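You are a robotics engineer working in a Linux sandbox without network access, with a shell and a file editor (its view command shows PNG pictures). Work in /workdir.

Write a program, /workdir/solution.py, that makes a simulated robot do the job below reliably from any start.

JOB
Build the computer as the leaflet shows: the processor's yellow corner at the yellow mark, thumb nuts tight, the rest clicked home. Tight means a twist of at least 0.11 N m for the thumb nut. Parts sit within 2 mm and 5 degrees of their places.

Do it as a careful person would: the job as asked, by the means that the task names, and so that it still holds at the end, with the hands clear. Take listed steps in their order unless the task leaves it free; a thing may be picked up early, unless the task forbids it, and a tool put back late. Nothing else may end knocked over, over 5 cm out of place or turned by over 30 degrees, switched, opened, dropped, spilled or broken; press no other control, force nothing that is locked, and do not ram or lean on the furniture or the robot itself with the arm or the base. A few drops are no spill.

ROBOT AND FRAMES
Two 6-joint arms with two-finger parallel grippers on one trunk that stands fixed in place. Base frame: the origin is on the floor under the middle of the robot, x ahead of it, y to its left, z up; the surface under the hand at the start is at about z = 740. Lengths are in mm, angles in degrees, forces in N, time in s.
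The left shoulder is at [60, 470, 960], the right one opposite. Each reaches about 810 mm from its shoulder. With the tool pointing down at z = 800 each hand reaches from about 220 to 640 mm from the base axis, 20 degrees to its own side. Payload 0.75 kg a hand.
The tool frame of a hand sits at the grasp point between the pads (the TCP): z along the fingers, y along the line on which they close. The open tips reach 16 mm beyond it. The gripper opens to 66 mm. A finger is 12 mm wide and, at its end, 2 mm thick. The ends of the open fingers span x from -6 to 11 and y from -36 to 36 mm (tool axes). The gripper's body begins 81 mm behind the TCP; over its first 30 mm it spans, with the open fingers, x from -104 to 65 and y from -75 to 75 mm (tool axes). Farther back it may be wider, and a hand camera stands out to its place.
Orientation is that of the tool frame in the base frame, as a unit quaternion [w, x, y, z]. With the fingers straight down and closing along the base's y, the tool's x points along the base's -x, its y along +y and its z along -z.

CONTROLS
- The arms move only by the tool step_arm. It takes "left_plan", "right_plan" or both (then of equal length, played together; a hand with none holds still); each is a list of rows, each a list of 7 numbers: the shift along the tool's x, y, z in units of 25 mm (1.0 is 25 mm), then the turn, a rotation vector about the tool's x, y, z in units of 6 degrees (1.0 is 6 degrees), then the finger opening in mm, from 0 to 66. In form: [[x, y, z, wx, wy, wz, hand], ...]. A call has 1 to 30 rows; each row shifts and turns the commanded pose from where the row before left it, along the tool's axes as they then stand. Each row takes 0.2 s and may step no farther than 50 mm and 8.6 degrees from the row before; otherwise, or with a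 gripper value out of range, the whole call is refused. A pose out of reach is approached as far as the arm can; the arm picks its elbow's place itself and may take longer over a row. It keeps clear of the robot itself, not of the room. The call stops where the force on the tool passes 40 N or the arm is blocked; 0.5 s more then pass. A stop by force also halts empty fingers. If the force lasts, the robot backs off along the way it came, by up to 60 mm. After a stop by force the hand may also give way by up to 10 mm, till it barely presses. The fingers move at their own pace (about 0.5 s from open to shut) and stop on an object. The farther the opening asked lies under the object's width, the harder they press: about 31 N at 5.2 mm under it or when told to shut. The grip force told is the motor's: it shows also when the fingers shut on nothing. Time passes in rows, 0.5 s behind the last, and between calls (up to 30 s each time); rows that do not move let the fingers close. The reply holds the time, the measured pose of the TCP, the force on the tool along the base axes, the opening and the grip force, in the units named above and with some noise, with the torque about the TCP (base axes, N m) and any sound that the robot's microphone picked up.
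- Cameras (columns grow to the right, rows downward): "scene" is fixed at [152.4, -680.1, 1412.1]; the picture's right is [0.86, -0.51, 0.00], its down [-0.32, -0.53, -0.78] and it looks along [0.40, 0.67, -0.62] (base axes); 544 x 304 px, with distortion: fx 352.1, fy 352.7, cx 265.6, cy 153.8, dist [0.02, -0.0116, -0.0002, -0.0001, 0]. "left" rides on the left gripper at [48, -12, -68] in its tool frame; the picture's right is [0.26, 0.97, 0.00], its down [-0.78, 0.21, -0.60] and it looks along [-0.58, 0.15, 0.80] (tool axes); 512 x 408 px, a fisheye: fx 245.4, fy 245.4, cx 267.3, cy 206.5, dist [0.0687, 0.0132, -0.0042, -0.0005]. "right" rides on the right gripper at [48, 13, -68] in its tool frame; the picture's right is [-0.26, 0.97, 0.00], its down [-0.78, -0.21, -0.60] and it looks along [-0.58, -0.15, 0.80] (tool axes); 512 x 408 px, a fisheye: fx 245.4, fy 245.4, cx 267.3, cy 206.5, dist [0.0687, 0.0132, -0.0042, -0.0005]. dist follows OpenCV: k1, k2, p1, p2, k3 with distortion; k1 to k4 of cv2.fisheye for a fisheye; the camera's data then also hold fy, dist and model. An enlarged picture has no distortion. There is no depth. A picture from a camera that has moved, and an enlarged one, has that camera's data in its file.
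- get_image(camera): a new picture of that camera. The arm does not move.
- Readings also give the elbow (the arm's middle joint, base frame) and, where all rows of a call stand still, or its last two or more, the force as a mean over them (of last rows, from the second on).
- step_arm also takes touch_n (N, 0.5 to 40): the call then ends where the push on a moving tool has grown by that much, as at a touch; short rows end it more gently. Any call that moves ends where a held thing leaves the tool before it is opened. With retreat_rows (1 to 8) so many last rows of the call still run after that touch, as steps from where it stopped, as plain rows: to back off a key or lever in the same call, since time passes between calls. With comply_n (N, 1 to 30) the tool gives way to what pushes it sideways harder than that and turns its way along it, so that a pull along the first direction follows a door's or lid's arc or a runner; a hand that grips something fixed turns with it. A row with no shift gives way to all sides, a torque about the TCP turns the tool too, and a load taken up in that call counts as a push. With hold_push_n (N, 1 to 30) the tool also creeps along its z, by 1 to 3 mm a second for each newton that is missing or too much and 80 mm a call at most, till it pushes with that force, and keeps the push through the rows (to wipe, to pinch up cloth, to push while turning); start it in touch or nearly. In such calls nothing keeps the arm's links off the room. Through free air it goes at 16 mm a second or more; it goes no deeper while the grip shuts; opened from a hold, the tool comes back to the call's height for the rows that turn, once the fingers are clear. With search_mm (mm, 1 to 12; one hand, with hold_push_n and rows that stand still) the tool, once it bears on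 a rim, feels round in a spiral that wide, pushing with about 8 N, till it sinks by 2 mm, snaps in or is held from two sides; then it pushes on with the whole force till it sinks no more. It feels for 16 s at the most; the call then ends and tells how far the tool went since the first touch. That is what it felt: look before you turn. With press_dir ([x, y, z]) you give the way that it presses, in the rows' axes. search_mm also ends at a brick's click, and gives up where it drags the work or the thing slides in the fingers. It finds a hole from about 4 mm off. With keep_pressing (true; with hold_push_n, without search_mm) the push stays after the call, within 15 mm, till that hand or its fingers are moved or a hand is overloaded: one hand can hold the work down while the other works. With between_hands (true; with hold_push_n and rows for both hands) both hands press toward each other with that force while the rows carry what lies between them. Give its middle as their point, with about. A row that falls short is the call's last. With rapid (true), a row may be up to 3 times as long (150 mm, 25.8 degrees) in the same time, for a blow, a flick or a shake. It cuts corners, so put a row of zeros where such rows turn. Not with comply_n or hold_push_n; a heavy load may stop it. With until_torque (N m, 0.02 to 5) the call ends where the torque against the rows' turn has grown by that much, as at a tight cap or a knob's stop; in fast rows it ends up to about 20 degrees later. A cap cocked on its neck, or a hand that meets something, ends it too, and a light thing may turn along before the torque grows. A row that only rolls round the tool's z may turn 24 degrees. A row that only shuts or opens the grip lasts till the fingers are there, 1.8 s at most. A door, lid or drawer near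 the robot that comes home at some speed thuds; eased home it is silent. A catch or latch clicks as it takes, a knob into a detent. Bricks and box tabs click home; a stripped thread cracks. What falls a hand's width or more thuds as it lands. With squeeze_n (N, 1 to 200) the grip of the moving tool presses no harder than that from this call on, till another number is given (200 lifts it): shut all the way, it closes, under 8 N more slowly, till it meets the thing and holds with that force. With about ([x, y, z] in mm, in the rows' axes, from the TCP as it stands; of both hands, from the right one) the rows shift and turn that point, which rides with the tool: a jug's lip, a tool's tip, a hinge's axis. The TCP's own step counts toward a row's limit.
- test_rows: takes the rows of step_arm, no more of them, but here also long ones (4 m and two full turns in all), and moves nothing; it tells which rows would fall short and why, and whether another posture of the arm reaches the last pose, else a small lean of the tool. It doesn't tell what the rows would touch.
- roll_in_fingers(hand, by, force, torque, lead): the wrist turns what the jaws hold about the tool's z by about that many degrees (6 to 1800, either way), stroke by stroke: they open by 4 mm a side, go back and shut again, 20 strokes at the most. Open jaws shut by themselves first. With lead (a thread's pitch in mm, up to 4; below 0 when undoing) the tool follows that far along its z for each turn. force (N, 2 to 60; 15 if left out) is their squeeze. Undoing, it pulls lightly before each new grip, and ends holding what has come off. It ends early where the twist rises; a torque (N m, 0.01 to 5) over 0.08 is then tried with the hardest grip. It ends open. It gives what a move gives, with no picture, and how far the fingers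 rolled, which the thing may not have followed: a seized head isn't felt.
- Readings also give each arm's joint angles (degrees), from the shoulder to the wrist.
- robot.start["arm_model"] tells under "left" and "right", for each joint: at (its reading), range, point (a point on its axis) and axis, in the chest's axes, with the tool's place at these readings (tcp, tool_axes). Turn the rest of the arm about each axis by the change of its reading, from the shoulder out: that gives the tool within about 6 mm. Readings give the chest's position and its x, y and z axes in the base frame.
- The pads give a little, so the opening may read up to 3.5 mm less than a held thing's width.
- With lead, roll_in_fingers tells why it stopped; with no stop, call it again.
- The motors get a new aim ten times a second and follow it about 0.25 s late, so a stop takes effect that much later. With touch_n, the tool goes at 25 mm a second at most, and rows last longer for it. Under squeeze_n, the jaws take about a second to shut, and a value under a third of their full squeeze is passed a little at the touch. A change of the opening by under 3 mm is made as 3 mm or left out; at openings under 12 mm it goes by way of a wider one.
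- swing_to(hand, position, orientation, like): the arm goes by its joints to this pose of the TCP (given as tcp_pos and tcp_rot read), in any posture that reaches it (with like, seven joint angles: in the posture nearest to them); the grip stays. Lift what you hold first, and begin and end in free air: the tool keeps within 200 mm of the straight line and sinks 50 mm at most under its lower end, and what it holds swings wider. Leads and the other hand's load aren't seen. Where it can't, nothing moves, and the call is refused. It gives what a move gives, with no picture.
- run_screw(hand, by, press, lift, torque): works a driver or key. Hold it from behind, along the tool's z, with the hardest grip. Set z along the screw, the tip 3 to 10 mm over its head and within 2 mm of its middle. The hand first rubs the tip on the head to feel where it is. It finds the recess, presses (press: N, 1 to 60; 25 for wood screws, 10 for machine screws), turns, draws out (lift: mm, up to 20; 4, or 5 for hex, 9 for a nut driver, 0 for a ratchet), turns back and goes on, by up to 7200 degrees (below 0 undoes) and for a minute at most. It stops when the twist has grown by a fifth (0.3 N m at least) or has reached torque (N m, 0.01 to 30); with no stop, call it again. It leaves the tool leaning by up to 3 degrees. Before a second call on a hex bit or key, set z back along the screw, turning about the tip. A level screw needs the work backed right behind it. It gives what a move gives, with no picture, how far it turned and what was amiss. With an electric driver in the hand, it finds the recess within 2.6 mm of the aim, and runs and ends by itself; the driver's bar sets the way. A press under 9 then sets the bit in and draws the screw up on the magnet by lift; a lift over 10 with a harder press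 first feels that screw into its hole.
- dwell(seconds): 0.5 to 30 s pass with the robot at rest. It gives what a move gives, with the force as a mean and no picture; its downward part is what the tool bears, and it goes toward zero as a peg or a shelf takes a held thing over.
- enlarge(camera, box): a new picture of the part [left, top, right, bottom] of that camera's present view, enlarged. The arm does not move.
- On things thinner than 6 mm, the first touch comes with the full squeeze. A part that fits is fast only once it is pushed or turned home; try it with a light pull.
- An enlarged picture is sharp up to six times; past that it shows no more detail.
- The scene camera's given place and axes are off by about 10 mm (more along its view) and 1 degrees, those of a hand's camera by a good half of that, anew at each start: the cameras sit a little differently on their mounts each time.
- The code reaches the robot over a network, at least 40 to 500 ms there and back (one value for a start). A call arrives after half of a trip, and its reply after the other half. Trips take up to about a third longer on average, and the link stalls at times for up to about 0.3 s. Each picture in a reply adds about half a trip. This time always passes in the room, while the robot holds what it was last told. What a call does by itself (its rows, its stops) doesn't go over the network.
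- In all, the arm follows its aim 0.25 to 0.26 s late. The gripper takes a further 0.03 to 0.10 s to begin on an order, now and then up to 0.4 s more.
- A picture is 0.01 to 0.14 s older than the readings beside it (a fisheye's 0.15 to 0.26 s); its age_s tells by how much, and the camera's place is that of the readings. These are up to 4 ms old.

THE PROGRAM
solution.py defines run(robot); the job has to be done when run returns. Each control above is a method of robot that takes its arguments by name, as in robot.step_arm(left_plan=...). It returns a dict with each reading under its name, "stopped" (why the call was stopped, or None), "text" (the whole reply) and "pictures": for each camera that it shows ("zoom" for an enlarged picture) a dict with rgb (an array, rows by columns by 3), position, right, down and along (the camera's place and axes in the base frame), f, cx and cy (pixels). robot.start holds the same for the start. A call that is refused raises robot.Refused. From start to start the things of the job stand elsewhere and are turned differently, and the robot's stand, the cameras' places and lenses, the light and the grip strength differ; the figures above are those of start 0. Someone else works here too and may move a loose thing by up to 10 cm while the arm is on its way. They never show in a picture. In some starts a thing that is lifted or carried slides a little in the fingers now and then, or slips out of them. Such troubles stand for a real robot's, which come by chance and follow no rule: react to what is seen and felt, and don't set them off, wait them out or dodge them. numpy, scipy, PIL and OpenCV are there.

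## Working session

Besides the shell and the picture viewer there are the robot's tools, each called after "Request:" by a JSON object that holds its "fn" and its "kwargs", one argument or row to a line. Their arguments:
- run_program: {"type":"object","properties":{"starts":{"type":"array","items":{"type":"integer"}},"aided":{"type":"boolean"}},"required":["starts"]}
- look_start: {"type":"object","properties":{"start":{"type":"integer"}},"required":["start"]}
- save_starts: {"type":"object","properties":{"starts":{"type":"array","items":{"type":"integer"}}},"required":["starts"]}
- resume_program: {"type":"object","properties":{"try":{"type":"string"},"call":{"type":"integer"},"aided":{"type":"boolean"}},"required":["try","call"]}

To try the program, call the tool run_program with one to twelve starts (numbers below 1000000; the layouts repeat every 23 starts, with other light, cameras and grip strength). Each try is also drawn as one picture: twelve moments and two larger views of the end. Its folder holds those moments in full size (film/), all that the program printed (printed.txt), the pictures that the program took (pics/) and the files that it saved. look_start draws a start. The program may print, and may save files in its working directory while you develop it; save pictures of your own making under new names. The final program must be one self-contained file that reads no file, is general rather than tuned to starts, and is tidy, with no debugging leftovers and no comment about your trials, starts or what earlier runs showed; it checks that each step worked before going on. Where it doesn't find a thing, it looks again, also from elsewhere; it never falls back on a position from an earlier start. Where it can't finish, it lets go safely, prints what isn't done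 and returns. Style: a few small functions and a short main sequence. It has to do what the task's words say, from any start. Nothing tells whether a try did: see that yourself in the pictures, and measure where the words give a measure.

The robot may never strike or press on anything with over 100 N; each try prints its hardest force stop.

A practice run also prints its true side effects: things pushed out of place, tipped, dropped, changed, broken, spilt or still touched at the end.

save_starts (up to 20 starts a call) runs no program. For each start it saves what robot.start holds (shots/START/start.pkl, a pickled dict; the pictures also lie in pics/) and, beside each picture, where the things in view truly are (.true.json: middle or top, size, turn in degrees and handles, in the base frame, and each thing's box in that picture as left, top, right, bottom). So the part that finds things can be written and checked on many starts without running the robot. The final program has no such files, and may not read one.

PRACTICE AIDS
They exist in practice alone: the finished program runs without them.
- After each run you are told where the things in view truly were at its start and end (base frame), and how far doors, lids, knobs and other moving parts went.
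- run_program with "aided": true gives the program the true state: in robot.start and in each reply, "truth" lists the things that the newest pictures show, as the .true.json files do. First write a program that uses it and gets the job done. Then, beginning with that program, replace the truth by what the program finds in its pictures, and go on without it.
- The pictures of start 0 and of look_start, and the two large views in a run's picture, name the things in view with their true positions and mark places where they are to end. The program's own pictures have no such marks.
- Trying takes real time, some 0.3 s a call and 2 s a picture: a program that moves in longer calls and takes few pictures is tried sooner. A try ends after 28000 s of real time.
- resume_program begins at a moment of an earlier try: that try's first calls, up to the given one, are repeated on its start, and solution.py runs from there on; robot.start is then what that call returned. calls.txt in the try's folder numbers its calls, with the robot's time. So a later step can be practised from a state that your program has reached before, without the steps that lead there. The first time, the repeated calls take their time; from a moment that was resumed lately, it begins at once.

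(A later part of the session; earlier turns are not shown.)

```bash
cd /workdir/dev; cat src/d_kin.py src/e_arm.py
```

```text
# ---------------------------------------------------------------- arm kinematics

SHOULDER = {'left': np.array([60.0, 470, 960]), 'right': np.array([60.0, -470, 960])}
SIGNS = {'left': np.array([-1, 1, 1, -1, 1, -1]), 'right': np.ones(6)}
AXES = (Z, Y, Y, Z, Y, Z)
LINKS = np.array([(0, 0, 0), (60, 0, 300), (0, 0, 300), (0, 0, 0), (0, 0, 0), (0, 0, 199.7)])
LOWEST, HIGHEST = np.array([-170, -100, 22, -165, -100, -170]), np.array([170, 69, 153, 165, 120, 170])


def chain(side, q):
    """The frame of each joint, and last that of the tool."""
    frames = [frame(SHOULDER[side])]
    for turn, axis, link in zip(q, AXES, LINKS):
        R = rot(axis * turn)
        frames.append(frames[-1] @ frame(R @ link, R))
    return frames


def forward(side, q):
    return chain(side, q)[-1]


def jacobian(side, q):
    """Shift (mm) and turn (degrees) of the tool per degree of each joint."""
    *joints, tool = chain(side, q)
    axes = np.array([T[:3, :3] @ axis for T, axis in zip(joints, AXES)])
    arms = tool[:3, 3] - np.array([T[:3, 3] for T in joints])
    return np.hstack([np.radians(np.cross(axes, arms)), axes]).T


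def bent_down(side, T):
    """Joint angles with the wrist bent down for one or many tool poses; beyond reach, the elbow is under its range."""
    x, y, z = (T[..., :3, 3] - LINKS[5, 2] * T[..., :3, 2] - SHOULDER[side]).T
    upper, fore, crank = np.hypot(60, 300), 300, heading((300, 60))
    bend = np.arccos(np.clip((x * x + y * y + z * z - upper ** 2 - fore ** 2) / (2 * upper * fore), -1, 0.99))
    lift = heading((z, np.hypot(x, y))) - heading((upper + fore * np.cos(bend), fore * np.sin(bend)))
    q = [heading((x, y)), lift - crank, np.degrees(bend) + crank]
    M = T[..., :3, :3].swapaxes(-1, -2) @ rot(np.multiply.outer(q[0], Z)) @ rot(np.multiply.outer(q[1] + q[2], Y))
    x, y, z = M[..., 2, :].T
    return np.stack([*q, heading((x, y)), heading((z, np.hypot(x, y))), heading((-M[..., 0, 2], M[..., 1, 2]))], -1)


def inverse(side, T, near=None):
    """Joint angles for a tool pose: with the wrist bent down, or else closest to `near`."""
    q = bent_down(side, T)
    if near is None:
        return q
    options = q, q * [1, 1, 1, 1, -1, 1] + [0, 0, 0, 180, 0, 180]
    return min((near + wrap(option - near) for option in options), key=lambda option: np.abs(option - near).sum())


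def gap(A, B):
    """Shift and turn, along the base axes, that lead from pose B to pose A."""
    return np.r_[A[:3, 3] - B[:3, 3], rotvec(A[:3, :3] @ B[:3, :3].T)]


def between(A, B, share):
    d = gap(B, A) * share
    return frame(A[:3, 3] + d[:3], rot(d[3:]) @ A[:3, :3])


def aimed(azimuth, tilt, roll=0):
    """Tool orientation whose fingers lean by `tilt` from straight down toward `azimuth`."""
    return rot(Z * azimuth) @ rot(Y * (180 - tilt)) @ rot(Z * roll)


# ---------------------------------------------------------------- arm control

KIT_AT = np.array([500.0, -20, 748])
STIFFNESS = np.array([1050, 3800, 4500, 700, 1200, 400])
EYES = {'left': twist([47.7, -12.2, -68.2, -31.1, -24.05, 72.35]), 'right': twist([47.7, 12.7, -68.3, -25.72, -33.42, 100.78])}
OPEN = 66
# The errors of an arm's readings: joint offsets, flex of shoulder and elbow, place of the base, play in the joints.
OFFSET, FLEX, BASE, PLAY = slice(0, 6), slice(6, 8), slice(8, 11), slice(11, 17)
PLAY_SIZE = np.array([0.08, 0.08, 0.08, 0.15, 0.15, 0.15])
HAND_BALLS = np.array([(0, 0, -196, 38), (0, 0, -150, 49), (-85, 0, -114, 38), (54, 0, -86, 22),
                       *[(0, s * y, z, r) for s in (1, -1) for y, z, r in ((46, -88, 44), (31, -47, 42), (30, 0, 27))]])
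PLATFORM, PEDESTAL = np.array([162, 823]), np.array([90, 903])
CLOUD = np.vstack([np.zeros(3), np.random.default_rng(0).normal(size=(2000, 3))])
RADII = np.r_[np.full(7, 50), np.full(7, 42), HAND_BALLS[:, 3]]


class Trouble(Exception):
    """A step did not go as it should."""


class Slip(Trouble):
    """What the fingers grip has slid in them."""


class Arm:
    """One arm: its readings, the joint angles it is told, and what pictures have taught about its errors."""

    def __init__(self, robot, side):
        self.robot, self.side, self.eye = robot, side, EYES[side]
        self.errors = np.r_[np.zeros(8), -KIT_AT, np.zeros(6)]
        self.doubt = np.diag(np.r_[1.5, 1.2, 1.5, 2.5, 2.5, 2.5, 1, 1, 15, 15, 1, PLAY_SIZE] ** 2)
        self.edges = np.zeros((2, 6))
        self.opening, self.held, self.grasp, self.clicked, self.located = OPEN, None, None, False, False
        self.q = None
        self.read(robot.start)
        self.aim = self.q + self.slack(self.q).mean(0)
        self.sample = robot.start['pictures'][side]

    def read(self, reply):
        side = self.side
        w, *v = reply[side + '_tcp_rot']
        q = np.delete(reply[side + '_joint angles'], 2) * SIGNS[side]
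        self.refine(q, frame(reply[side + '_tcp_pos'], Rotation.from_quat([*v, w]).as_matrix()))
        self.force, self.moment = np.array(reply[side + '_force']), np.array(reply[side + '_moment'])
        self.width = reply[side + '_grip_width']

    def refine(self, q, tool):
        """Take in joint readings, sharpened by the finer reading of the tool's pose."""
        J = jacobian(self.side, q)
        q = q + np.linalg.solve(J.T @ J + 2 * np.eye(6), J.T @ gap(tool, forward(self.side, q)))
        if self.q is not None:
            keep = np.ones(17)
            keep[PLAY] = np.exp(-np.abs(q - self.q) / 6 - 0.05)
            self.errors, self.doubt = self.errors * keep, self.doubt * np.outer(keep, keep)
            self.doubt[PLAY, PLAY] += np.diag((1 - keep[PLAY] ** 2) * PLAY_SIZE ** 2)
        self.q = q

    def levers(self, q):
        """The lever (m) that a weight at the tool has on each joint."""
        return -np.degrees(jacobian(self.side, q)[2]) / 1000

    def joint_errors(self, q):
        """The matrix that turns the errors into angles at the joints."""
        M = np.zeros((6, 17))
        M[:, OFFSET] = M[:, PLAY] = np.eye(6)
        M[1:3, FLEX] = np.diag(self.levers(q)[1:3] - [0.5, 0.3])
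        return M

    def true(self, q):
        return shifted(forward(self.side, q + self.joint_errors(q) @ self.errors), self.errors[BASE])

    @property
    def tool(self):
        return self.true(self.q)

    @property
    def shoulder(self):
        return SHOULDER[self.side] + self.errors[BASE]

    def solve(self, T, near=None):
        """The joint readings at which the tool truly stands at T."""
        q = inverse(self.side, shifted(T, -self.errors[BASE]), near)
        return q - self.joint_errors(q) @ self.errors

    def margin(self, T):
        """How many degrees the tightest joint has to spare at one or many poses; nearness to the robot counts too."""
        T = shifted(T, -self.errors[BASE])
        q = bent_down(self.side, T)
        stretched, q = q[..., 2] < LOWEST[2], q - self.errors[OFFSET]
        spare = np.minimum(np.minimum(q - LOWEST, HIGHEST - q).min(-1), q[..., 4] - 8)
        return np.where(stretched, -99.0, np.minimum(spare, self.clearance(T) / 2.5 - 5))

    def clearance(self, T):
        """The room between the hand, at poses in the base frame, and the robot's platform or the arm's pedestal."""
        balls = HAND_BALLS[:, :3] @ T[..., :3, :3].swapaxes(-1, -2) + T[..., None, :3, 3]
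        out = np.linalg.norm(balls[..., :2] - SHOULDER[self.side][:2], axis=-1)
        beyond = np.array([balls[..., ::2] - PLATFORM, np.stack([out, balls[..., 2]], -1) - PEDESTAL])
        return (np.linalg.norm(np.maximum(beyond, 0), axis=-1) - HAND_BALLS[:, 3]).min((0, -1))

    def sensitivity(self, lever=(0, 0, 0)):
        """How the errors shift and turn the tool, or a point that lies so far from it."""
        H = jacobian(self.side, self.q) @ self.joint_errors(self.q)
        H[:3] += np.cross(np.radians(H[3:].T), lever).T
        H[:3, BASE] = np.eye(3)
        return H

    def learn(self, tool, doubt):
        """Kalman update from a sighting of the tool's true pose."""
        H = self.sensitivity()
        gain = self.doubt @ H.T @ np.linalg.inv(H @ self.doubt @ H.T + doubt)
        self.errors = self.errors + gain @ gap(tool, self.tool)
        self.doubt = self.doubt - gain @ H @ self.doubt

    def bodies(self, q=None):
        tool = self.tool if q is None else self.true(q)
        return [Body(shape, tool @ frame(Y * s * self.width / 2)) for shape, s in zip(FINGERS, (1, -1))] + [Body(PALM, tool)]

    def balls(self, q):
        """The middles of the balls that cover the arm."""
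        frames = chain(self.side, q + self.joint_errors(q) @ self.errors)
        shoulder, elbow, wrist = (frames[k][:3, 3] for k in (0, 2, 3))
        return np.vstack([np.linspace(shoulder, elbow, 7), np.linspace(elbow, wrist, 7),
                          apply(frames[-1], HAND_BALLS[:, :3])]) + self.errors[BASE]

    def slack(self, q):
        """How far the command must lead each joint to move it down and up its scale, against weight and friction."""
        lever = self.levers(q)
        sag = -lever * [0, 2.35, 1.4, 3.5, 3, 0]
        if self.held:
            sag = sag + self.bear(apply(inv(self.grasp.pose), self.held.shape.middle), self.held.kind.weight * Z, q)
        friction = np.array([0.25, 0.21 + abs(lever[1]), 0.35, 0.15, 0.17, 0.3])
        return np.array([sag - friction, sag + friction]) + self.edges

    def call(self, control, **arguments):
        """Work a control, and take in the readings, the sound of a catch, and the loss of a held part."""
        try:
            reply = getattr(self.robot, control)(**arguments)
        except self.robot.Refused as refusal:
            raise Trouble('the %s arm refused: %s' % (self.side, refusal))
        self.read(reply)
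        for line in reply['text'].splitlines():
            if line.startswith('heard') and ('snap' in line or 'pop' in line):
                self.clicked = line.rfind('snap') > line.rfind('pop')
        if reply['stopped']:
            self.aim = self.q + self.slack(self.q).mean(0)
        if self.held and self.width < 0.6 * self.grasp.width - 2:
            part, self.held = self.held, None
            part.pose = part.rested
            raise Trouble('the %s slipped out of the fingers' % part.kind.name)
        if self.held:
            self.held.pose = self.tool @ inv(self.grasp.pose)
        if reply['stopped']:
            raise (Slip if 'left the tool' in reply['stopped'] else Trouble)('the %s arm %s' % (self.side, reply['stopped']))

    def swing(self, aim):
        T = forward(self.side, aim)
        *v, w = Rotation.from_matrix(T[:3, :3]).as_quat()
        self.call('swing_to', hand=self.side, position=T[:3, 3].tolist(), orientation=[w, *v],
                  like=np.insert(aim * SIGNS[self.side], 2, 0).tolist())
        self.aim, self.edges = aim, 0.6 * self.edges

    def regain(self):
        """Make the command what it is thought to be, where the arm stands."""
        self.swing(self.q + self.slack(self.q).mean(0))

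    def send(self, aims, **options):
        """Play commanded joint angles as rows."""
        rows, last = [], self.aim
        for aim in aims:
            aim = np.clip(aim, LOWEST - [4, 3, 8, 9, 4, 4], HIGHEST + [4, 0.9, 6, 9, 5, 4])
            d = gap(forward(self.side, aim), forward(self.side, last))
            count = int(max(np.linalg.norm(d[:3]) / 42, np.linalg.norm(d[3:]) / 7.5, np.abs(aim - last).max() / 12)) + 1
            steps = np.linspace(last, aim, count + 1)
            for a, b in zip(steps, steps[1:]):
                d = untwist(inv(forward(self.side, a)) @ forward(self.side, b))
                rows.append((b, [*(d / [25, 25, 25, 6, 6, 6]).round(6).tolist(), float(self.opening)]))
            last = aim
        for start in range(0, len(rows), 30):
            some = rows[start:start + 30]
            self.aim = some[-1][0]
            self.call('step_arm', **{self.side + '_plan': [row for _, row in some]}, **options)

    def follow(self, path, free=True, opening=None, **options):
        """Move through joint readings, leading each joint by its slack; in free air, learn that slack."""
        lead, last, aims, heading_ = self.aim - self.q, self.q, [], np.zeros(6)
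        if opening is not None:
            self.opening, aims = opening, [self.aim]
        for q in path:
            lead = np.clip(lead + 10 * (q - last), *self.slack(q))
            heading_ = np.clip(heading_ + q - last, -0.3, 0.3)
            aims.append(q + lead)
            last = q
        before = self.q
        self.send(aims, **options)
        if free:
            self.learn_slack(heading_ * (np.abs(self.q - before) > 0.15))

    def learn_slack(self, moved):
        beyond = self.aim - self.q - self.slack(self.q)
        at_edge = [(moved < -0.1) | (beyond[0] < 0), (moved > 0.1) | (beyond[1] > 0)]
        self.edges = np.clip(self.edges + 0.35 * beyond * at_edge, -0.8, 0.8)
        self.edges[:, 3:] = self.edges[:, 3:].mean(0)

    def line(self, start, goal, pace):
        """Joint readings along a straight line, `pace` mm apart and closer toward the end."""
        d = gap(goal, start)
        count = int(max(np.linalg.norm(d[:3]), 4 * np.linalg.norm(d[3:])) / pace) + 1
        shares = np.r_[np.arange(1, count) / count, 1 - 0.4 / count, 1 - 0.12 / count, 1]
        path = [self.q]
        for share in shares:
            path.append(self.solve(between(start, goal, share), path[-1]))
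        return path[1:]

    def move(self, goal, pace=10, free=True):
        self.follow(self.line(self.tool, goal, pace), free)

    def nudge(self, goal, point, free=True):
        """Bring a point of the tool to its goal by a pure shift of the command, which leaves the wrist calm."""
        tool, J = self.tool, jacobian(self.side, self.q)
        J[:3] += np.cross(np.radians(J[3:].T), tool[:3, :3] @ point).T
        miss = np.r_[apply(goal, point) - apply(tool, point), gap(goal, tool)[3:]]
        band, per_mm = self.slack(self.q), np.linalg.inv(jacobian(self.side, self.aim))[:, :3]
        shift, before = np.zeros(3), self.q
        for size in (5, 2, 0.7, 0.25):
            shifts = shift + size * CLOUD
            lead = np.clip(self.aim - self.q, *band) + shifts @ per_mm.T
            left = miss - (lead - np.clip(lead, *band)) @ J.T
            shift = shifts[(((left / [0.3, 0.3, 1, 1, 1, 1]) ** 2).sum(1) + (shifts ** 2).sum(1) / 150).argmin()]
        self.send([inverse(self.side, shifted(forward(self.side, self.aim), shift), self.aim)])
        if free:
            self.learn_slack(self.q - before)

    def miss(self, goal, point):
        return apply(goal, point) - apply(self.tool, point)

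    def settle(self, goal, point=PINCH, within=(0.6, 1.5, 0.9), tries=6):
        """Correct the tool until a point of it is close enough to its goal: sideways, in height and in angle."""
        for _ in range(tries):
            miss, askew = self.miss(goal, point), np.abs(gap(goal, self.tool)[3:]).max()
            if askew > within[2] or miss[2] > within[1] or np.linalg.norm(miss) > 5:
                self.follow([self.solve(goal, self.q)] * 2)
            elif np.hypot(*miss[:2]) > within[0] or miss[2] < -within[1]:
                self.nudge(goal, point)
            else:
                return True
        return False

    def lower(self, goal, point, entry):
        """Creep straight down to a pose, or until something bears the tool; tells the height that is left.

        The last of the way before the height `entry` is only taken when the point is well in line.
        """
        stuck = waited = 0
        while stuck < 3 and self.miss(goal, point)[2] < -0.4:
            *aside, height = -self.miss(goal, point)
            wait = entry + 0.5 < height < entry + 3 and np.hypot(*aside) > 0.7 and waited < 3
            step = 0.2 if wait else min(2.5, max(1.6, height - entry - 2.2)) if height > entry else 2.5
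            self.nudge(shifted(goal, max(height - step, -0.8) * Z), point, free=height - step > entry + 0.5)
            waited += wait
            stuck = stuck + 1 if not wait and height + self.miss(goal, point)[2] < 0.4 else 0
        return -self.miss(goal, point)[2]

    def grip(self, opening, squeeze=200):
        self.opening = float(np.clip(opening, 0, OPEN))
        self.send([self.aim], squeeze_n=squeeze)

    def bear(self, point, force, q):
        """The lead of each joint that makes a point of the tool push with a force."""
        lever = self.true(q)[:3, :3] @ point
        J = jacobian(self.side, q)
        return (np.degrees(J[:3]).T @ force + J[3:].T @ np.cross(lever, force)) / STIFFNESS

    def press(self, point, force, rows=4):
        """Push a point of the tool with a force from where it stands, and wait for it to give."""
        sag = self.slack(self.q)
        lead = self.bear(point, force, self.q)
        lead = lead + sag.mean(0) + np.clip(lead, *(sag - sag.mean(0)))
        self.send(list(np.linspace(self.aim, self.q + lead, rows + 1)[1:]) + [self.q + lead])

    def relax(self, point):
        """Ease a push off without pulling."""
        self.press(point, -2.5 * Z, 3)
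```

```bash
cd /workdir/dev; cat src/f_scene.py src/f_search.py
```

```text
# ---------------------------------------------------------------- the scene as the robot knows it

FLOOR = np.diag([0.02, 0.02, 0.02, 0.004, 0.004, 0.004])


class Scene:
    """The bench, the parts and both arms, kept in line with the hand cameras' pictures."""

    def __init__(self, robot):
        self.robot = robot
        self.bench, self.leaflet = Body(BENCH, frame()), Body(LEAFLET, frame())
        self.parts = [Part(kind, home) for kind in KINDS.values() for home in kind.homes]
        self.arms = [Arm(robot, side) for side in SHOULDER]

    def other(self, arm):
        return self.arms[arm is self.arms[0]]

    def named(self, name):
        return [part for part in self.parts if part.kind.name == name]

    def hands(self):
        return [body for arm in self.arms for body in arm.bodies()]

    def things(self):
        return [self.bench, self.leaflet] + [part for part in self.parts if part.seen]

    def marks(self, without=()):
        return [self.bench] + [part for part in self.parts if part.sure and part not in without]

    def pictures(self, arm, point=None, radius=None):
        """The whole view of a hand's camera at rest, and an enlarged one of a ball round a point."""
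        arm.call('dwell', seconds=0.5)
        wide, found = Shot(arm.sample, arm.tool @ arm.eye), []
        if point is not None and wide.inside(wide.project(point), 20):
            half = np.clip(wide.f[0] * radius / np.linalg.norm(point - wide.pose[:3, 3]), 40, 130)
            middle = np.clip(wide.project(point), half, wide.size - half)
            reply = self.robot.enlarge(camera=arm.side, box=[int(v) for v in (*(middle - half), *(middle + half))])
            found = [reply['pictures']['zoom']]
        found.insert(0, self.robot.get_image(camera=arm.side)['pictures'][arm.side])
        return [Shot(picture, wide.pose) for picture in found]

    def locate(self, arm, shots, marks=None, search=True):
        """Find the camera among the things whose places are sure, and learn the arm's errors from that."""
        marks = marks or self.marks()
        others = self.hands() + [body for body in self.things() if body not in marks]
        for widen in (1.3, 3) if search else (1.3,):
            H, tool = arm.sensitivity(), arm.tool
            spread = widen * np.linalg.cholesky(H @ arm.doubt @ H.T + np.diag([1, 1, 1, 0.1, 0.1, 0.1]))
            fit = Fit(shots, marks, others, frame(tool[:3, 3]), spread, search)
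            found = fit.score > 0.45 and fit.count > 60
            if found:
                arm.learn(inv(fit.move) @ tool, 4 * fit.doubt + FLOOR)
                break
        for shot in shots:
            shot.pose, shot.hands = arm.tool @ arm.eye, self.hands()
        if arm.held:
            arm.held.pose = arm.tool @ inv(arm.grasp.pose)
        return found

    def look(self, arm, point=None, radius=45, without=(), host=None):
        """Take a whole picture and an enlarged one; with a `host`, the camera's place is found by the build alone."""
        shots, marks = self.pictures(arm, point, radius), self.marks(without)
        arm.located = bool(host) and self.locate(arm, shots[:1], self.build())
        if not arm.located:
            self.locate(arm, shots[:1], marks)
        if len(shots) > 1:
            shots[1].pose = shots[0].pose
            arm.located |= self.locate(arm, shots, [host] if host else marks, search=False)
        return shots

    def build(self):
        return [part for part in self.parts if part.fitted]

    def goal(self, seat):
        return self.named(seat.host)[0].pose @ seat.at

    def track_build(self, arm, spread):
        """The plate slides on the mat when it is pushed: follow it with all that is on it."""
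        build, shots = self.build(), self.pictures(arm)
        self.locate(arm, shots, self.marks(build))
        others = self.hands() + [body for body in self.things() if body not in build]
        base, H = frame(build[0].middle), arm.sensitivity(build[0].middle - arm.tool[:3, 3])
        slide = np.diag(spread * np.array([1, 1, 0, 0, 0, 0.4])) ** 2
        doubt = slide + 2 * H @ arm.doubt @ H.T + 3 * FLOOR
        fit = Fit(shots, build, others, base, np.linalg.cholesky(doubt))
        move = base @ twist(slide @ np.linalg.solve(doubt + 4 * fit.doubt, fit.change)) @ inv(base)
        for part in build if fit.score > 0.5 and fit.good else ():
            part.pose = move @ part.pose
        say('build', fit.score, fit.change, untwist(build[0].pose)); snap('build', shots)
        return fit.score > 0.5 and fit.good

    def calibrate_eye(self, arm, shots):
        """Find where the camera sits on its hand from the outline of the open fingers."""
        for spread in ([5, 5, 6, 0.4, 0.4, 0.4], [3, 3, 4, 0.3, 0.3, 0.3]):
            for shot in shots:
                shot.pose = arm.tool @ arm.eye
            fit = Fit(shots, arm.bodies()[:2], [], shots[0].pose, spread)
            arm.eye = inv(arm.tool) @ inv(fit.move) @ shots[0].pose

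    def find_kit(self, shots):
        """Shift the kit under the first pictures until its colours match them."""
        xs, ys = np.meshgrid(np.arange(-200, 200, 14.0), np.arange(-440, 440, 14.0))
        eye = np.array([0, 0, 5000.0])
        rays = unit(np.c_[xs.ravel(), ys.ravel(), np.zeros(xs.size)] - eye)
        depth, _, _, colour = cast([self.bench] + self.parts, eye, rays)
        points, model = eye + rays * depth[:, None], hue(colour)
        shifts = np.array([(x, y, 0) for x in range(-120, 121, 10) for y in range(-180, 181, 10)], float)
        total = np.zeros(len(shifts))
        for shot in shots:
            pixels = shot.project(points + shifts[:, None])
            seen = lookup(cv2.GaussianBlur(shot.rgb, (0, 0), 4), pixels)
            w = (shot.inside(pixels) & (seen.max(-1) > 55))[..., None]
            a, b = (w * (v - (w * v).sum(1, keepdims=True) / (1 + w.sum(1, keepdims=True))) for v in (hue(seen), model))
            total += (a * b).sum((1, 2)) / np.sqrt(((a * a).sum((1, 2)) + 3) * ((b * b).sum((1, 2)) + 3))
        for arm in self.arms:
            arm.errors[BASE] -= shifts[total.argmax()]

    def fit(self, part, shots, spread, at=None):
        others = self.hands() + [body for body in self.things() if body is not part]
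        return Fit(shots, [part], others, frame(part.middle if at is None else at), spread)

    def measure(self, part, shots, prior, at=None):
        """Correct a part's pose from one camera's shots, which tell its distance poorly.

        `prior` is the covariance of its error about a point; returns the fit and what is left of that.
        """
        base = frame(part.middle if at is None else at)
        fit = self.fit(part, shots, 1.5 * np.linalg.cholesky(prior), base[:3, 3])
        if not fit.good:
            return fit, prior
        sight = np.r_[unit(part.middle - shots[0].pose[:3, 3]), 0, 0, 0]
        gain = prior @ np.linalg.inv(prior + 4 * fit.doubt + 3 * FLOOR + 6 * np.outer(sight, sight))
        part.pose = base @ twist(gain @ fit.change) @ inv(base) @ part.pose
        return fit, prior - gain @ prior

    def measure_held(self, arm, views):
        """Measure how a part sits in the fingers, from the shots of one or two cameras."""
        tool = arm.tool
        arm.grasp.square()
        for slip in (1, 3, 7):
            arm.held.pose, good = tool @ inv(arm.grasp.pose), False
            axes = np.kron(np.eye(2), tool[:3, :3]) * [1.5 * slip, 0.6, 1.5 * slip, 0.8, 2.5 * slip, 0.8]
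            doubt = axes @ axes.T
            for shots in views:
                fit, doubt = self.measure(arm.held, shots, doubt, apply(tool, PINCH))
                good |= fit.good and fit.score > 0.5
                snap('held %.2f' % fit.score, shots)
            if good:
                arm.grasp.pose = inv(arm.held.pose) @ tool
                break
        arm.held.pose = tool @ inv(arm.grasp.pose)
        return good


# ---------------------------------------------------------------- finding loose parts by their colours

RESTS = rot(np.array([0 * X, 0 * X, 90 * X, -90 * X, 90 * Y, -90 * Y]))
CELL, CORNER, TABLE = 3, np.array([-222, -450]), np.array([(-214, -414), (176, 414)])
ABSENT = -0.15


def likeness(seen, meant):
    """How much tones look like those that are meant, from 0 to 1; hue matters most, then its depth, least the shade."""
    shade = (seen - meant).mean(-1, keepdims=True)
    off, tint = seen - meant - shade, meant - meant.mean(-1, keepdims=True)
    depth, along = np.linalg.norm(tint, axis=-1), (off * unit(tint)).sum(-1)
    across = (off ** 2).sum(-1) - along ** 2
    return np.nan_to_num(np.exp(-(along / (0.16 + 0.4 * depth)) ** 2 - across / (0.16 + 0.2 * depth) ** 2 - shade[..., 0] ** 2))


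class Evidence:
    """How much more each spot of a shot looks like each colour of a kind of part than like the known things."""

    def __init__(self, shot, kind, things):
        self.shot, self.kind, self.step = shot, kind, 3
        rgb = cv2.blur(shot.rgb, (3, 3))[1::3, 1::3].astype(np.float32)
        pixels = np.dstack(np.indices(rgb.shape[:2])[::-1]) * 3.0 + 1
        depth, index, _, colour = cast(things + shot.hands, shot.pose[:3, 3], shot.rays(pixels.reshape(-1, 2)))
        self.depth, colour = np.where(shot.inside(pixels), depth.reshape(rgb.shape[:2]), 0), colour.reshape(rgb.shape)
        plain = (index.reshape(rgb.shape[:2]) < len(things)) & (colour.max(-1) > 60) & (self.depth > 0)
        tones = tone(rgb * (np.median(colour[plain] / (rgb[plain] + 1), axis=0) if plain.sum() > 300 else 1))
        colour[np.isnan(colour[..., 0])] = WOOD
        usual = np.max([likeness(tones, np.roll(tone(colour), d, (0, 1))) for d in ((0, 0), (0, 1), (1, 0), (0, -1), (-1, 0))], 0)
        like = np.array([likeness(tones, tone(c)) for c in kind.palette])
        self.maps = 0.7 * like + 0.3 * like.max(0) - np.maximum(usual, 0.3)

    def spots(self, points):
        """Row and column of some points, and whether they are in plain view."""
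        pixels = self.shot.project(points)
        column, row = np.moveaxis(np.clip(pixels // 3, 0, np.array(self.depth.shape[::-1]) - 1).astype(int), -1, 0)
        far = np.linalg.norm(points - self.shot.pose[:3, 3], axis=-1)
        return row, column, self.shot.inside(pixels) & (far < self.depth[row, column] + 8)

    def weigh(self, poses):
        """For each pose: the evidence under the part's outline, and that outline's area, as shares of its surface."""
        points, normals, colours = self.kind.dots
        eyes = np.einsum('nji,nj->ni', poses[:, :3, :3], self.shot.pose[:3, 3] - poses[:, :3, 3])
        facing = np.maximum((unit(eyes[:, None] - points) * normals).sum(-1), 0) / len(points)
        row, column, seen = self.spots(points @ poses[:, :3, :3].swapaxes(1, 2) + poses[:, None, :3, 3])
        return np.array([(facing * seen * self.maps[colours, row, column]).sum(1), (facing * seen).sum(1)])


def presence(views, pose):
    """The mean evidence for a part at a pose: clearly above zero if it is there."""
    evidence, area = sum((view.weigh(pose[None])[:, 0] for view in views), np.zeros(2))
    return evidence / (area + 0.03)


def relief(things):
    """The height of the known things over a grid."""
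    grid = np.moveaxis(np.indices((140, 301)), 0, -1) * CELL + CORNER
    eye = np.array([0, 0, 9000.0])
    rays = unit(np.c_[grid.reshape(-1, 2), np.zeros(grid.size // 2)] - eye)
    height = np.nan_to_num(eye[2] + rays[:, 2] * cast(things, eye, rays)[0], neginf=-8)
    return np.dstack([grid, height.reshape(grid.shape[:2])])


def rested(kind, ground, places, turns):
    """Poses with the part's middle over some places, let down till they touch; and how far each stands off the ground."""
    points = (kind.hull - kind.shape.middle) @ turns.swapaxes(1, 2)
    cells = np.clip(((points[..., :2] + places[:, None] - CORNER) / CELL).round(), 0, np.array(ground.shape[:2]) - 1).astype(int)
    above = points[..., 2] - ground[cells[..., 0], cells[..., 1], 2]
    poses = np.tile(np.eye(4), (len(turns), 1, 1))
    poses[:, :3, :3], poses[:, :3, 3] = turns, np.c_[places, -above.min(1)] - turns @ kind.shape.middle
    return poses, above.mean(1) - above.min(1)


def blobs(views, kind, ground):
    """The places where the shots agree best that there is something of a part's colours."""
    total = np.zeros(ground.shape[:2], np.float32)
    for view, height in product(views, (0.5, 1)):
        row, column, seen = view.spots(ground + height * min(kind.shape.middle * 2 - 2 * kind.shape.low.min(0)) * Z)
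        total += seen * np.maximum(view.maps.max(0)[row, column], -0.15)
    total = cv2.GaussianBlur(total, (0, 0), kind.shape.radius / 4 / CELL)
    total *= ((ground[..., :2] > TABLE[0]) & (ground[..., :2] < TABLE[1])).all(-1)
    peaks = (total == cv2.dilate(total, np.ones((9, 9)))) & (total > max(0.03, 0.3 * total.max()))
    return ground[peaks][np.argsort(-total[peaks])[:4], :2]


def search(views, kind, ground, place):
    """The resting pose near a place that explains the shots best."""
    rng, count = np.random.default_rng(0), 1500
    places = place + rng.normal(size=(count, 2)) * kind.shape.radius / 4
    turns = rot(np.outer(rng.uniform(0, 360, count), Z)) @ RESTS[rng.integers(len(RESTS), size=count)]
    for size in (1, 1, 0.6, 0.4, 0.25, 0.15, 0):
        places = np.clip(places, *TABLE)
        poses, height = rested(kind, ground, places, turns)
        evidence, area = sum(view.weigh(poses) for view in views)
        score = evidence - area.mean() * (0.012 * height - 0.01 * turns[:, 2, 2])
        best = np.argsort(-score)[:30 if size > 0.5 else 8]
        parents = np.r_[best, rng.choice(best, 300)]
        scatter = size * rng.normal(size=(len(parents), 5)) * (np.arange(len(parents)) >= len(best))[:, None]
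        places, turns = places[parents] + 3 * scatter[:, :2], rot(scatter[:, 2:] * [7, 7, 10]) @ turns[parents]
    return score[best[0]], poses[best[0]]


def spot(scene, part, shots, anywhere=True):
    """Look for a part in some shots, first where it is thought to be; tells whether it shows."""
    things = [thing for thing in scene.things() if thing is not part]
    views = [Evidence(shot, part.kind, things) for shot in shots]
    say('spot', part.kind.name, part.seen and presence(views, part.pose))
    if part.seen and presence(views, part.pose) > ABSENT:
        return True
    part.sure = False
    if anywhere:
        ground = relief(things)
        found = [search(views, part.kind, ground, place) for place in blobs(views, part.kind, ground)]
        pose = max(found, key=lambda option: option[0])[1] if found else part.pose
        if found and presence(views, pose) > 0.02:
            part.pose, part.seen = pose, True
            part.level()
            say('found', presence(views, pose), part.middle, part.pose[:3, 2])
            return True
    return False
```

```bash
cd /workdir/dev; cat src/g_plan.py src/k_main.py
```

```text
# ---------------------------------------------------------------- planning

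TIP_SKIN, ROOT_SKIN, PALM_SKIN = Shape(FINGER[:1]).skin(4), Shape(FINGER[1:]).skin(10), PALM.skin(12)
FIXTURES = Shape(BENCH.solids[4:]).skin(6)
BALL = unit([(x, y, z) for x in (-1, 0, 1) for y in (-1, 0, 1) for z in (-1, 0, 1) if x or y or z])


def hand_skin(arm, opening):
    """Points on a hand in the tool frame, and the room that each of them wants."""
    fingers = [(skin + Y * opening / 2) * [1, s, 1] for skin in (TIP_SKIN, ROOT_SKIN) for s in (1, -1)]
    camera = apply(EYES[arm.side], 10.5 * BALL - 11 * Z)
    points = np.vstack(fingers + [camera, PALM_SKIN])
    return points, np.interp(points[:, 2], [-100, -60, 0], [5, 3.5, 0])


def room(scene, arm, tool, opening, moved=None):
    """The room that a hand has to spare at a pose, with some parts put at other poses."""
    points, wanted = hand_skin(arm, opening)
    points, moved = apply(tool, points), moved or {}
    bodies = [scene.bench, scene.leaflet] + [Body(p.shape, moved.get(p, p.pose)) for p in scene.parts if p.seen or p in moved]
    return min((body.distance(points) - wanted).min() for body in bodies)


def headroom(scene, arm, tool):
    """The room round a hand and its load on the way somewhere."""
    points = hand_skin(arm, arm.width)[0][::3]
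    if arm.held:
        points = np.vstack([points, apply(inv(arm.grasp.pose), arm.held.kind.skin)])
    points = apply(tool, points)
    bodies = [scene.bench, scene.leaflet] + [p for p in scene.parts if p.seen and p is not arm.held]
    return min(body.distance(points).min() for body in bodies)


def gape(grasp):
    """How far to open the fingers round a part."""
    return min(OPEN, grasp.width + 11)


def reach_cost(arm, tools, spare=0):
    """What it costs to work at one or many poses: infinite out of reach, more near the joints' limits or leaning."""
    margin = np.minimum(arm.margin(tools), arm.margin(shifted(tools, 25 * Z)) + 2)
    lean = np.arccos(np.clip(-tools[..., 2, 2], -1, 1))
    return np.where(margin > 0, 3 * np.exp((spare - np.maximum(margin, 0)) / 2.5) + 0.25 * lean * (1 + lean ** 2), np.inf)


def room_cost(scene, arm, part, pose, grasp):
    spare = np.inf
    for lift, opening in ((0, gape(grasp)), (14, gape(grasp)), (0, grasp.width + 1)):
        moved = {part: pose if opening > grasp.width + 1 else shifted(pose, -999 * Z)}
        spare = min(spare, room(scene, arm, shifted(pose @ grasp.pose, lift * Z), opening, moved))
        if spare <= 0:
            return np.inf
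    return 2 * np.exp(-spare)


def elbow_room(scene, arm, q, other_q=None):
    """The room between an arm and the other one."""
    other = scene.other(arm)
    balls = other.balls(other.q if other_q is None else other_q)
    return (np.linalg.norm(arm.balls(q)[:, None] - balls, axis=2) - RADII - RADII[:, None]).min()


def travel(scene, arm, goal, shoo=True):
    """Carry a hand to a pose, high enough to clear everything."""
    start = arm.tool
    for height in np.arange(min(start[2, 3], goal[2, 3]), 330, 15):
        high = [shifted(T, Z * max(0, height - T[2, 3])) for T in (start, goal)]
        ends = arm.solve(high[0], arm.q), arm.solve(high[1])
        count = int(max(np.abs(ends[1] - ends[0]).max() / 7, np.linalg.norm(gap(*high)[:3]) / 30)) + 2
        across = list(np.linspace(*ends, count))
        if all(headroom(scene, arm, arm.true(q)) > 24 and arm.clearance(forward(arm.side, q)) > 10 for q in across):
            break
    down = [arm.solve(between(high[1], goal, s), ends[1]) for s in np.linspace(0, 1, int((high[1] - goal)[2, 3] / 15) + 2)]
    if shoo and not scene.other(arm).held and min(elbow_room(scene, arm, q) for q in across + down) < 25:
        park(scene, scene.other(arm))
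    if high[0][2, 3] > start[2, 3] + 1:
        arm.follow(arm.line(start, high[0], 15)[:-2])
    arm.regain()
    if min(abs(q[4]) for q in across) < 12:
        for q in across[4::5] + across[-1:]:
            arm.swing(q + arm.slack(q).mean(0))
        across = []
    arm.follow(across + down)


def park(scene, arm):
    side = np.sign(SHOULDER[arm.side][1])
    travel(scene, arm, frame(arm.shoulder + [230, -60 * side, 20], aimed(-15 * side, 0)), shoo=False)


def viewpoint(arm, point, azimuth, tilt, roll, distance):
    """The tool pose from which a hand's camera sees a point just past the fingers."""
    R = aimed(azimuth, tilt, roll) @ rot(18 * Y)
    return frame(point - distance * aimed(azimuth, tilt)[:, 2] - R @ arm.eye[:3, 3], R)


def visible(scene, camera, points, other, q, without):
    """The share of some points that a camera can see past the other arm, at these joint angles, and the parts."""
    rays, far = unit(points - camera), np.linalg.norm(points - camera, axis=1)
    bodies = other.bodies(q) + [scene.bench, scene.leaflet] + [p for p in scene.parts if p.seen and p not in without]
    balls = other.balls(q)[:16] - camera
    along = np.clip(rays @ balls.T, 0, far[:, None])
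    hidden = ((balls ** 2).sum(1) - 2 * along * (rays @ balls.T) + along ** 2 < RADII[:16] ** 2).any(1)
    return np.mean((cast(bodies, camera, rays)[0] > far - 1) & ~hidden)


def vantage(scene, arm, part, pose, dislike, trip=()):
    """The cost and pose of a hand's best view of a part at a pose, clear of the other arm's joint angles in `trip`."""
    points, point = apply(pose, part.kind.skin[::max(1, len(part.kind.skin) // 60)]), apply(pose, part.shape.middle)
    other, options = scene.other(arm), []
    for azimuth, tilt, roll, distance in product(range(-180, 180, 15), (12, 25, 38, 50, 60), (0, 180), (170, 220, 280, 340)):
        tool = viewpoint(arm, point, azimuth, tilt, roll, distance + part.shape.radius / 2)
        if arm.margin(tool) > 4:
            q = arm.solve(tool)
            options.append((distance / 400 + dislike(azimuth, tilt) + np.abs(q - arm.q).max() / 400, tool, q))
    best = np.inf, None
    for cost, tool, q in sorted(options, key=lambda option: option[0]):
        if cost < best[0] and all(elbow_room(scene, arm, q, at) > 35 for at in trip) and headroom(scene, arm, tool) > 28:
            cost += 3 * (1 - visible(scene, (tool @ arm.eye)[:3, 3], points, other, trip[0] if trip else other.q, [part]))
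            best = min(best, (cost, tool), key=lambda option: option[0])
    return best


def approach(scene, part, dislike):
    """Take the hand that can see a part best to where it does."""
    views = [(*vantage(scene, arm, part, part.pose, dislike), arm) for arm in scene.arms]
    _, tool, arm = min(views, key=lambda view: view[0])
    if tool is None:
        raise Trouble('no camera gets a view of the %s' % part.kind.name)
    arm.opening = OPEN
    travel(scene, arm, tool)
    return arm


def watch(scene, arm, part, pose, tool, start):
    """Take a free hand to where it sees a part well at a pose, out of the way of the other hand's trip there."""
    other, closing = scene.other(arm), heading(tool[:3, 1])
    trip = [other.solve(tool), other.solve(start), *np.linspace(*(other.solve(shifted(T, 60 * Z)) for T in (tool, start)), 5)]
    _, post = vantage(scene, arm, part, pose, lambda azimuth, tilt: np.sin(np.radians(azimuth - closing)) ** 2 + abs(tilt - 48) / 40, trip)
    if post is not None:
        arm.opening = OPEN
        travel(scene, arm, post)
        scene.track_build(arm, 2)
        snap('post', scene.look(arm, apply(pose, part.shape.middle), part.shape.radius + 25, host=scene.parts[0]))


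class Rooms:
    """What the lack of room round a part costs for each grasp, worked out only once."""

    def __init__(self, scene, part):
        self.scene, self.part, self.known = scene, part, {}

    def __call__(self, a, pose, g):
        grasp = self.part.kind.grasps[g]
        key = a, ((pose @ grasp.pose).round(1) + 0.0).tobytes()
            self.known[key] = room_cost(self.scene, self.scene.arms[a], self.part, pose, grasp)


def cheapest(tables, extra, limit=15):
    """The least cost in each of some tables, and its index; `extra` adds to an index's cost, and is slow to ask."""
    rows, asked = np.array(tables).reshape(len(tables), -1), set()
    while True:
        fresh = set(rows.argmin(1)[rows.min(1) < limit]) - asked
        if not fresh:
            return np.where(rows.min(1) < limit, rows.min(1), np.inf), np.array(np.unravel_index(rows.argmin(1), np.shape(tables[0]))).T
        for k in fresh:
            rows[:, k] += extra(*np.unravel_index(k, np.shape(tables[0])))
        asked |= fresh


class Carry:
    """The best hand and grasp for taking a part from one pose to another, or to one that is like it."""

    def __init__(self, scene, part, start, goal, force=0, limit=15):
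        kind, rooms, ends = part.kind, Rooms(scene, part), part.kind.alike(goal)
        costs = np.array([[reach_cost(arm, end @ kind.tools, force / 10) for end in ends] for arm in scene.arms])
        costs += [[reach_cost(arm, start @ kind.tools) + kind.costs] for arm in scene.arms]
        costs += np.abs(wrap(np.array(kind.turns)))[:, None] / 900
        (self.cost,), ((a, e, g),) = cheapest(
            [costs], lambda a, e, g: rooms(a, start, g) + (rooms(a, start, g) < limit and rooms(a, ends[e], g)), limit)
        self.arm, self.grasp, self.end = scene.arms[a], kind.grasps[g], ends[e]


def free_spots(scene, part):
    """Some poses in which a part can rest on the near side of the mat, with room round it."""
    kind, rng = part.kind, np.random.default_rng(0)
    points = np.vstack([FIXTURES] + [apply(other.pose, other.kind.skin) for other in scene.parts if other.seen and other is not part])
    points = points[(points[:, 0] < 20) & (points[:, 2] < 45)]
    spots = [frame((x, y, 0), rot(Z * turn)) @ kind.rest for x, y, turn in rng.uniform((-165, -240, 0), (-85, 280, 360), (1500, 3))]
    feet = kind.hull[apply(kind.rest, kind.hull)[:, 2] < 2]
    return [spot for spot in spots if apply(spot, feet)[:, 0].min() > -172
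            and kind.shape.distance(apply(inv(spot), points), 8).min() > 6][:300]


def plan_relay(scene, part, goal, force, limit):
    """The first of two carries by way of a free spot on the mat, if they cost less than the limit."""
    kind, spots = part.kind, free_spots(scene, part)
    ends = [[np.min([reach_cost(arm, end @ kind.tools) for end in kind.alike(pose)[::1 if pose is goal else 99]], 0) + kind.costs
             for pose in (part.pose, goal)] for arm in scene.arms]
    rough = [np.min([reach_cost(arm, spot @ kind.tools) + end for arm, end in zip(scene.arms, ends)], (0, 2)).sum() for spot in spots]
    best = None
    for k in np.argsort(rough)[:25]:
        if rough[k] > limit - (1.5 if best else 0):
            break
        second = Carry(scene, part, spots[k], goal, force, limit)
        first = Carry(scene, part, part.pose, spots[k], 0, limit - second.cost) if second.cost < limit else second
        if first.cost + second.cost < limit:
            limit, best = first.cost + second.cost, first
    return best


# ---------------------------------------------------------------- the job

def free_hand(scene, arm):
    """Put back what a hand still holds, and draw it clear."""
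    if not arm.held and arm.opening == 0 and arm.width > 2:
        arm.grip(arm.width + 11)
    arm.regain()
    if arm.held:
        arm.move(shifted(arm.tool, 30 * Z), 5)
        set_down(scene, arm, arm.held.rested)
    elif arm.tool[2, 3] < 120:
        arm.move(shifted(arm.tool, 40 * Z), 5)


def recover(scene, trouble):
    """Free both hands and look where the plate is."""
    say('TROUBLE', trouble); snap('trouble')
    for _ in range(4):
        try:
            for arm in scene.arms:
                free_hand(scene, arm)
            return find_build(scene)
        except Trouble as more:
            say('TROUBLE2', more)


def choose(scene, steps):
    """Of the parts that fit the first of these steps, the one that leaves the easiest ones for the later steps."""
    seats = [seat for seat in steps if seat.name == steps[0].name]
    parts = [part for part in scene.named(steps[0].name) if not part.fitted]
    costs = {(seat, part): min(Carry(scene, part, part.pose, scene.goal(seat), seat.force, 6).cost, 6) if part.seen else 9
             for seat in seats for part in parts if len(parts) > 1}
    return min(permutations(parts), key=lambda order: sum(
        costs.get(pair, 0) * (1.1 if pair[0] is steps[0] else 1) for pair in zip(seats, order)))[0]


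def misfit(part, goal):
    """How far a part's foot is beside and above a goal, and how far the corners are off for its lean."""
    goal = part.like(goal)
    *aside, height = gap(part.pose, goal)[:3]
    return np.hypot(*aside), height, np.linalg.norm(gap(part.pose, goal)[3:])


def in_seat(scene, seat, part):
    """Whether a part is in its seat, but for a last push or turn."""
    aside, height, lean = misfit(part, scene.goal(seat))
    if part.kind.name == 'thumb nut':
        return aside < 4.5 and -RUN - 3 < height < seat.inside + 1.5 and lean < 10
    if seat.force:
        return part.clicked or (aside < 2.5 and -2.5 < height < seat.inside + 1 and lean < 8)
    return aside < 2 and -2.5 < height < 1.6 and lean < 3.5


def secure(scene, seat, part):
    """Tighten a part or click it home, and check that it is."""
    host, goal = scene.named(seat.host)[0], part.like(scene.goal(seat))
    if part.kind.name == 'thumb nut':
        goal = shifted(goal, -RUN * Z)
        arm, slipped, left = screw(scene, part, goal, np.clip(misfit(part, goal)[1] + 1.5, 0, RUN), host)
        scene.track_build(scene.other(arm), 3)
        part.pose = goal = shifted(part.like(scene.goal(seat)), -RUN * Z)
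        seen = inspect(scene, arm, part, host)
        say('screwed', slipped, left, seen, misfit(part, goal))
        if not (slipped and left < 0.8 or seen and misfit(part, goal)[1] < (2.5 if slipped else 1.5)):
            raise Trouble('the thumb nut is not down')
    elif seat.force and not part.clicked and not push_home(scene, part, seat, host):
        raise Trouble('the %s does not click' % part.kind.name)
    part.pose, part.sure, part.fitted = goal, True, True


def do_step(scene, steps):
    """Do the first of these steps; after any trouble, look afresh and go on from what is there."""
    seat, part = steps[0], choose(scene, steps)
    for _ in range(6):
        try:
            if not part.sure:
                find(scene, part)
            if not in_seat(scene, seat, part):
                install(scene, seat, part)
            if not in_seat(scene, seat, part):
                raise Trouble('the %s does not sit right' % seat.name)
            secure(scene, seat, part)
            return True
        except Trouble as trouble:
            recover(scene, trouble)
    return False
```

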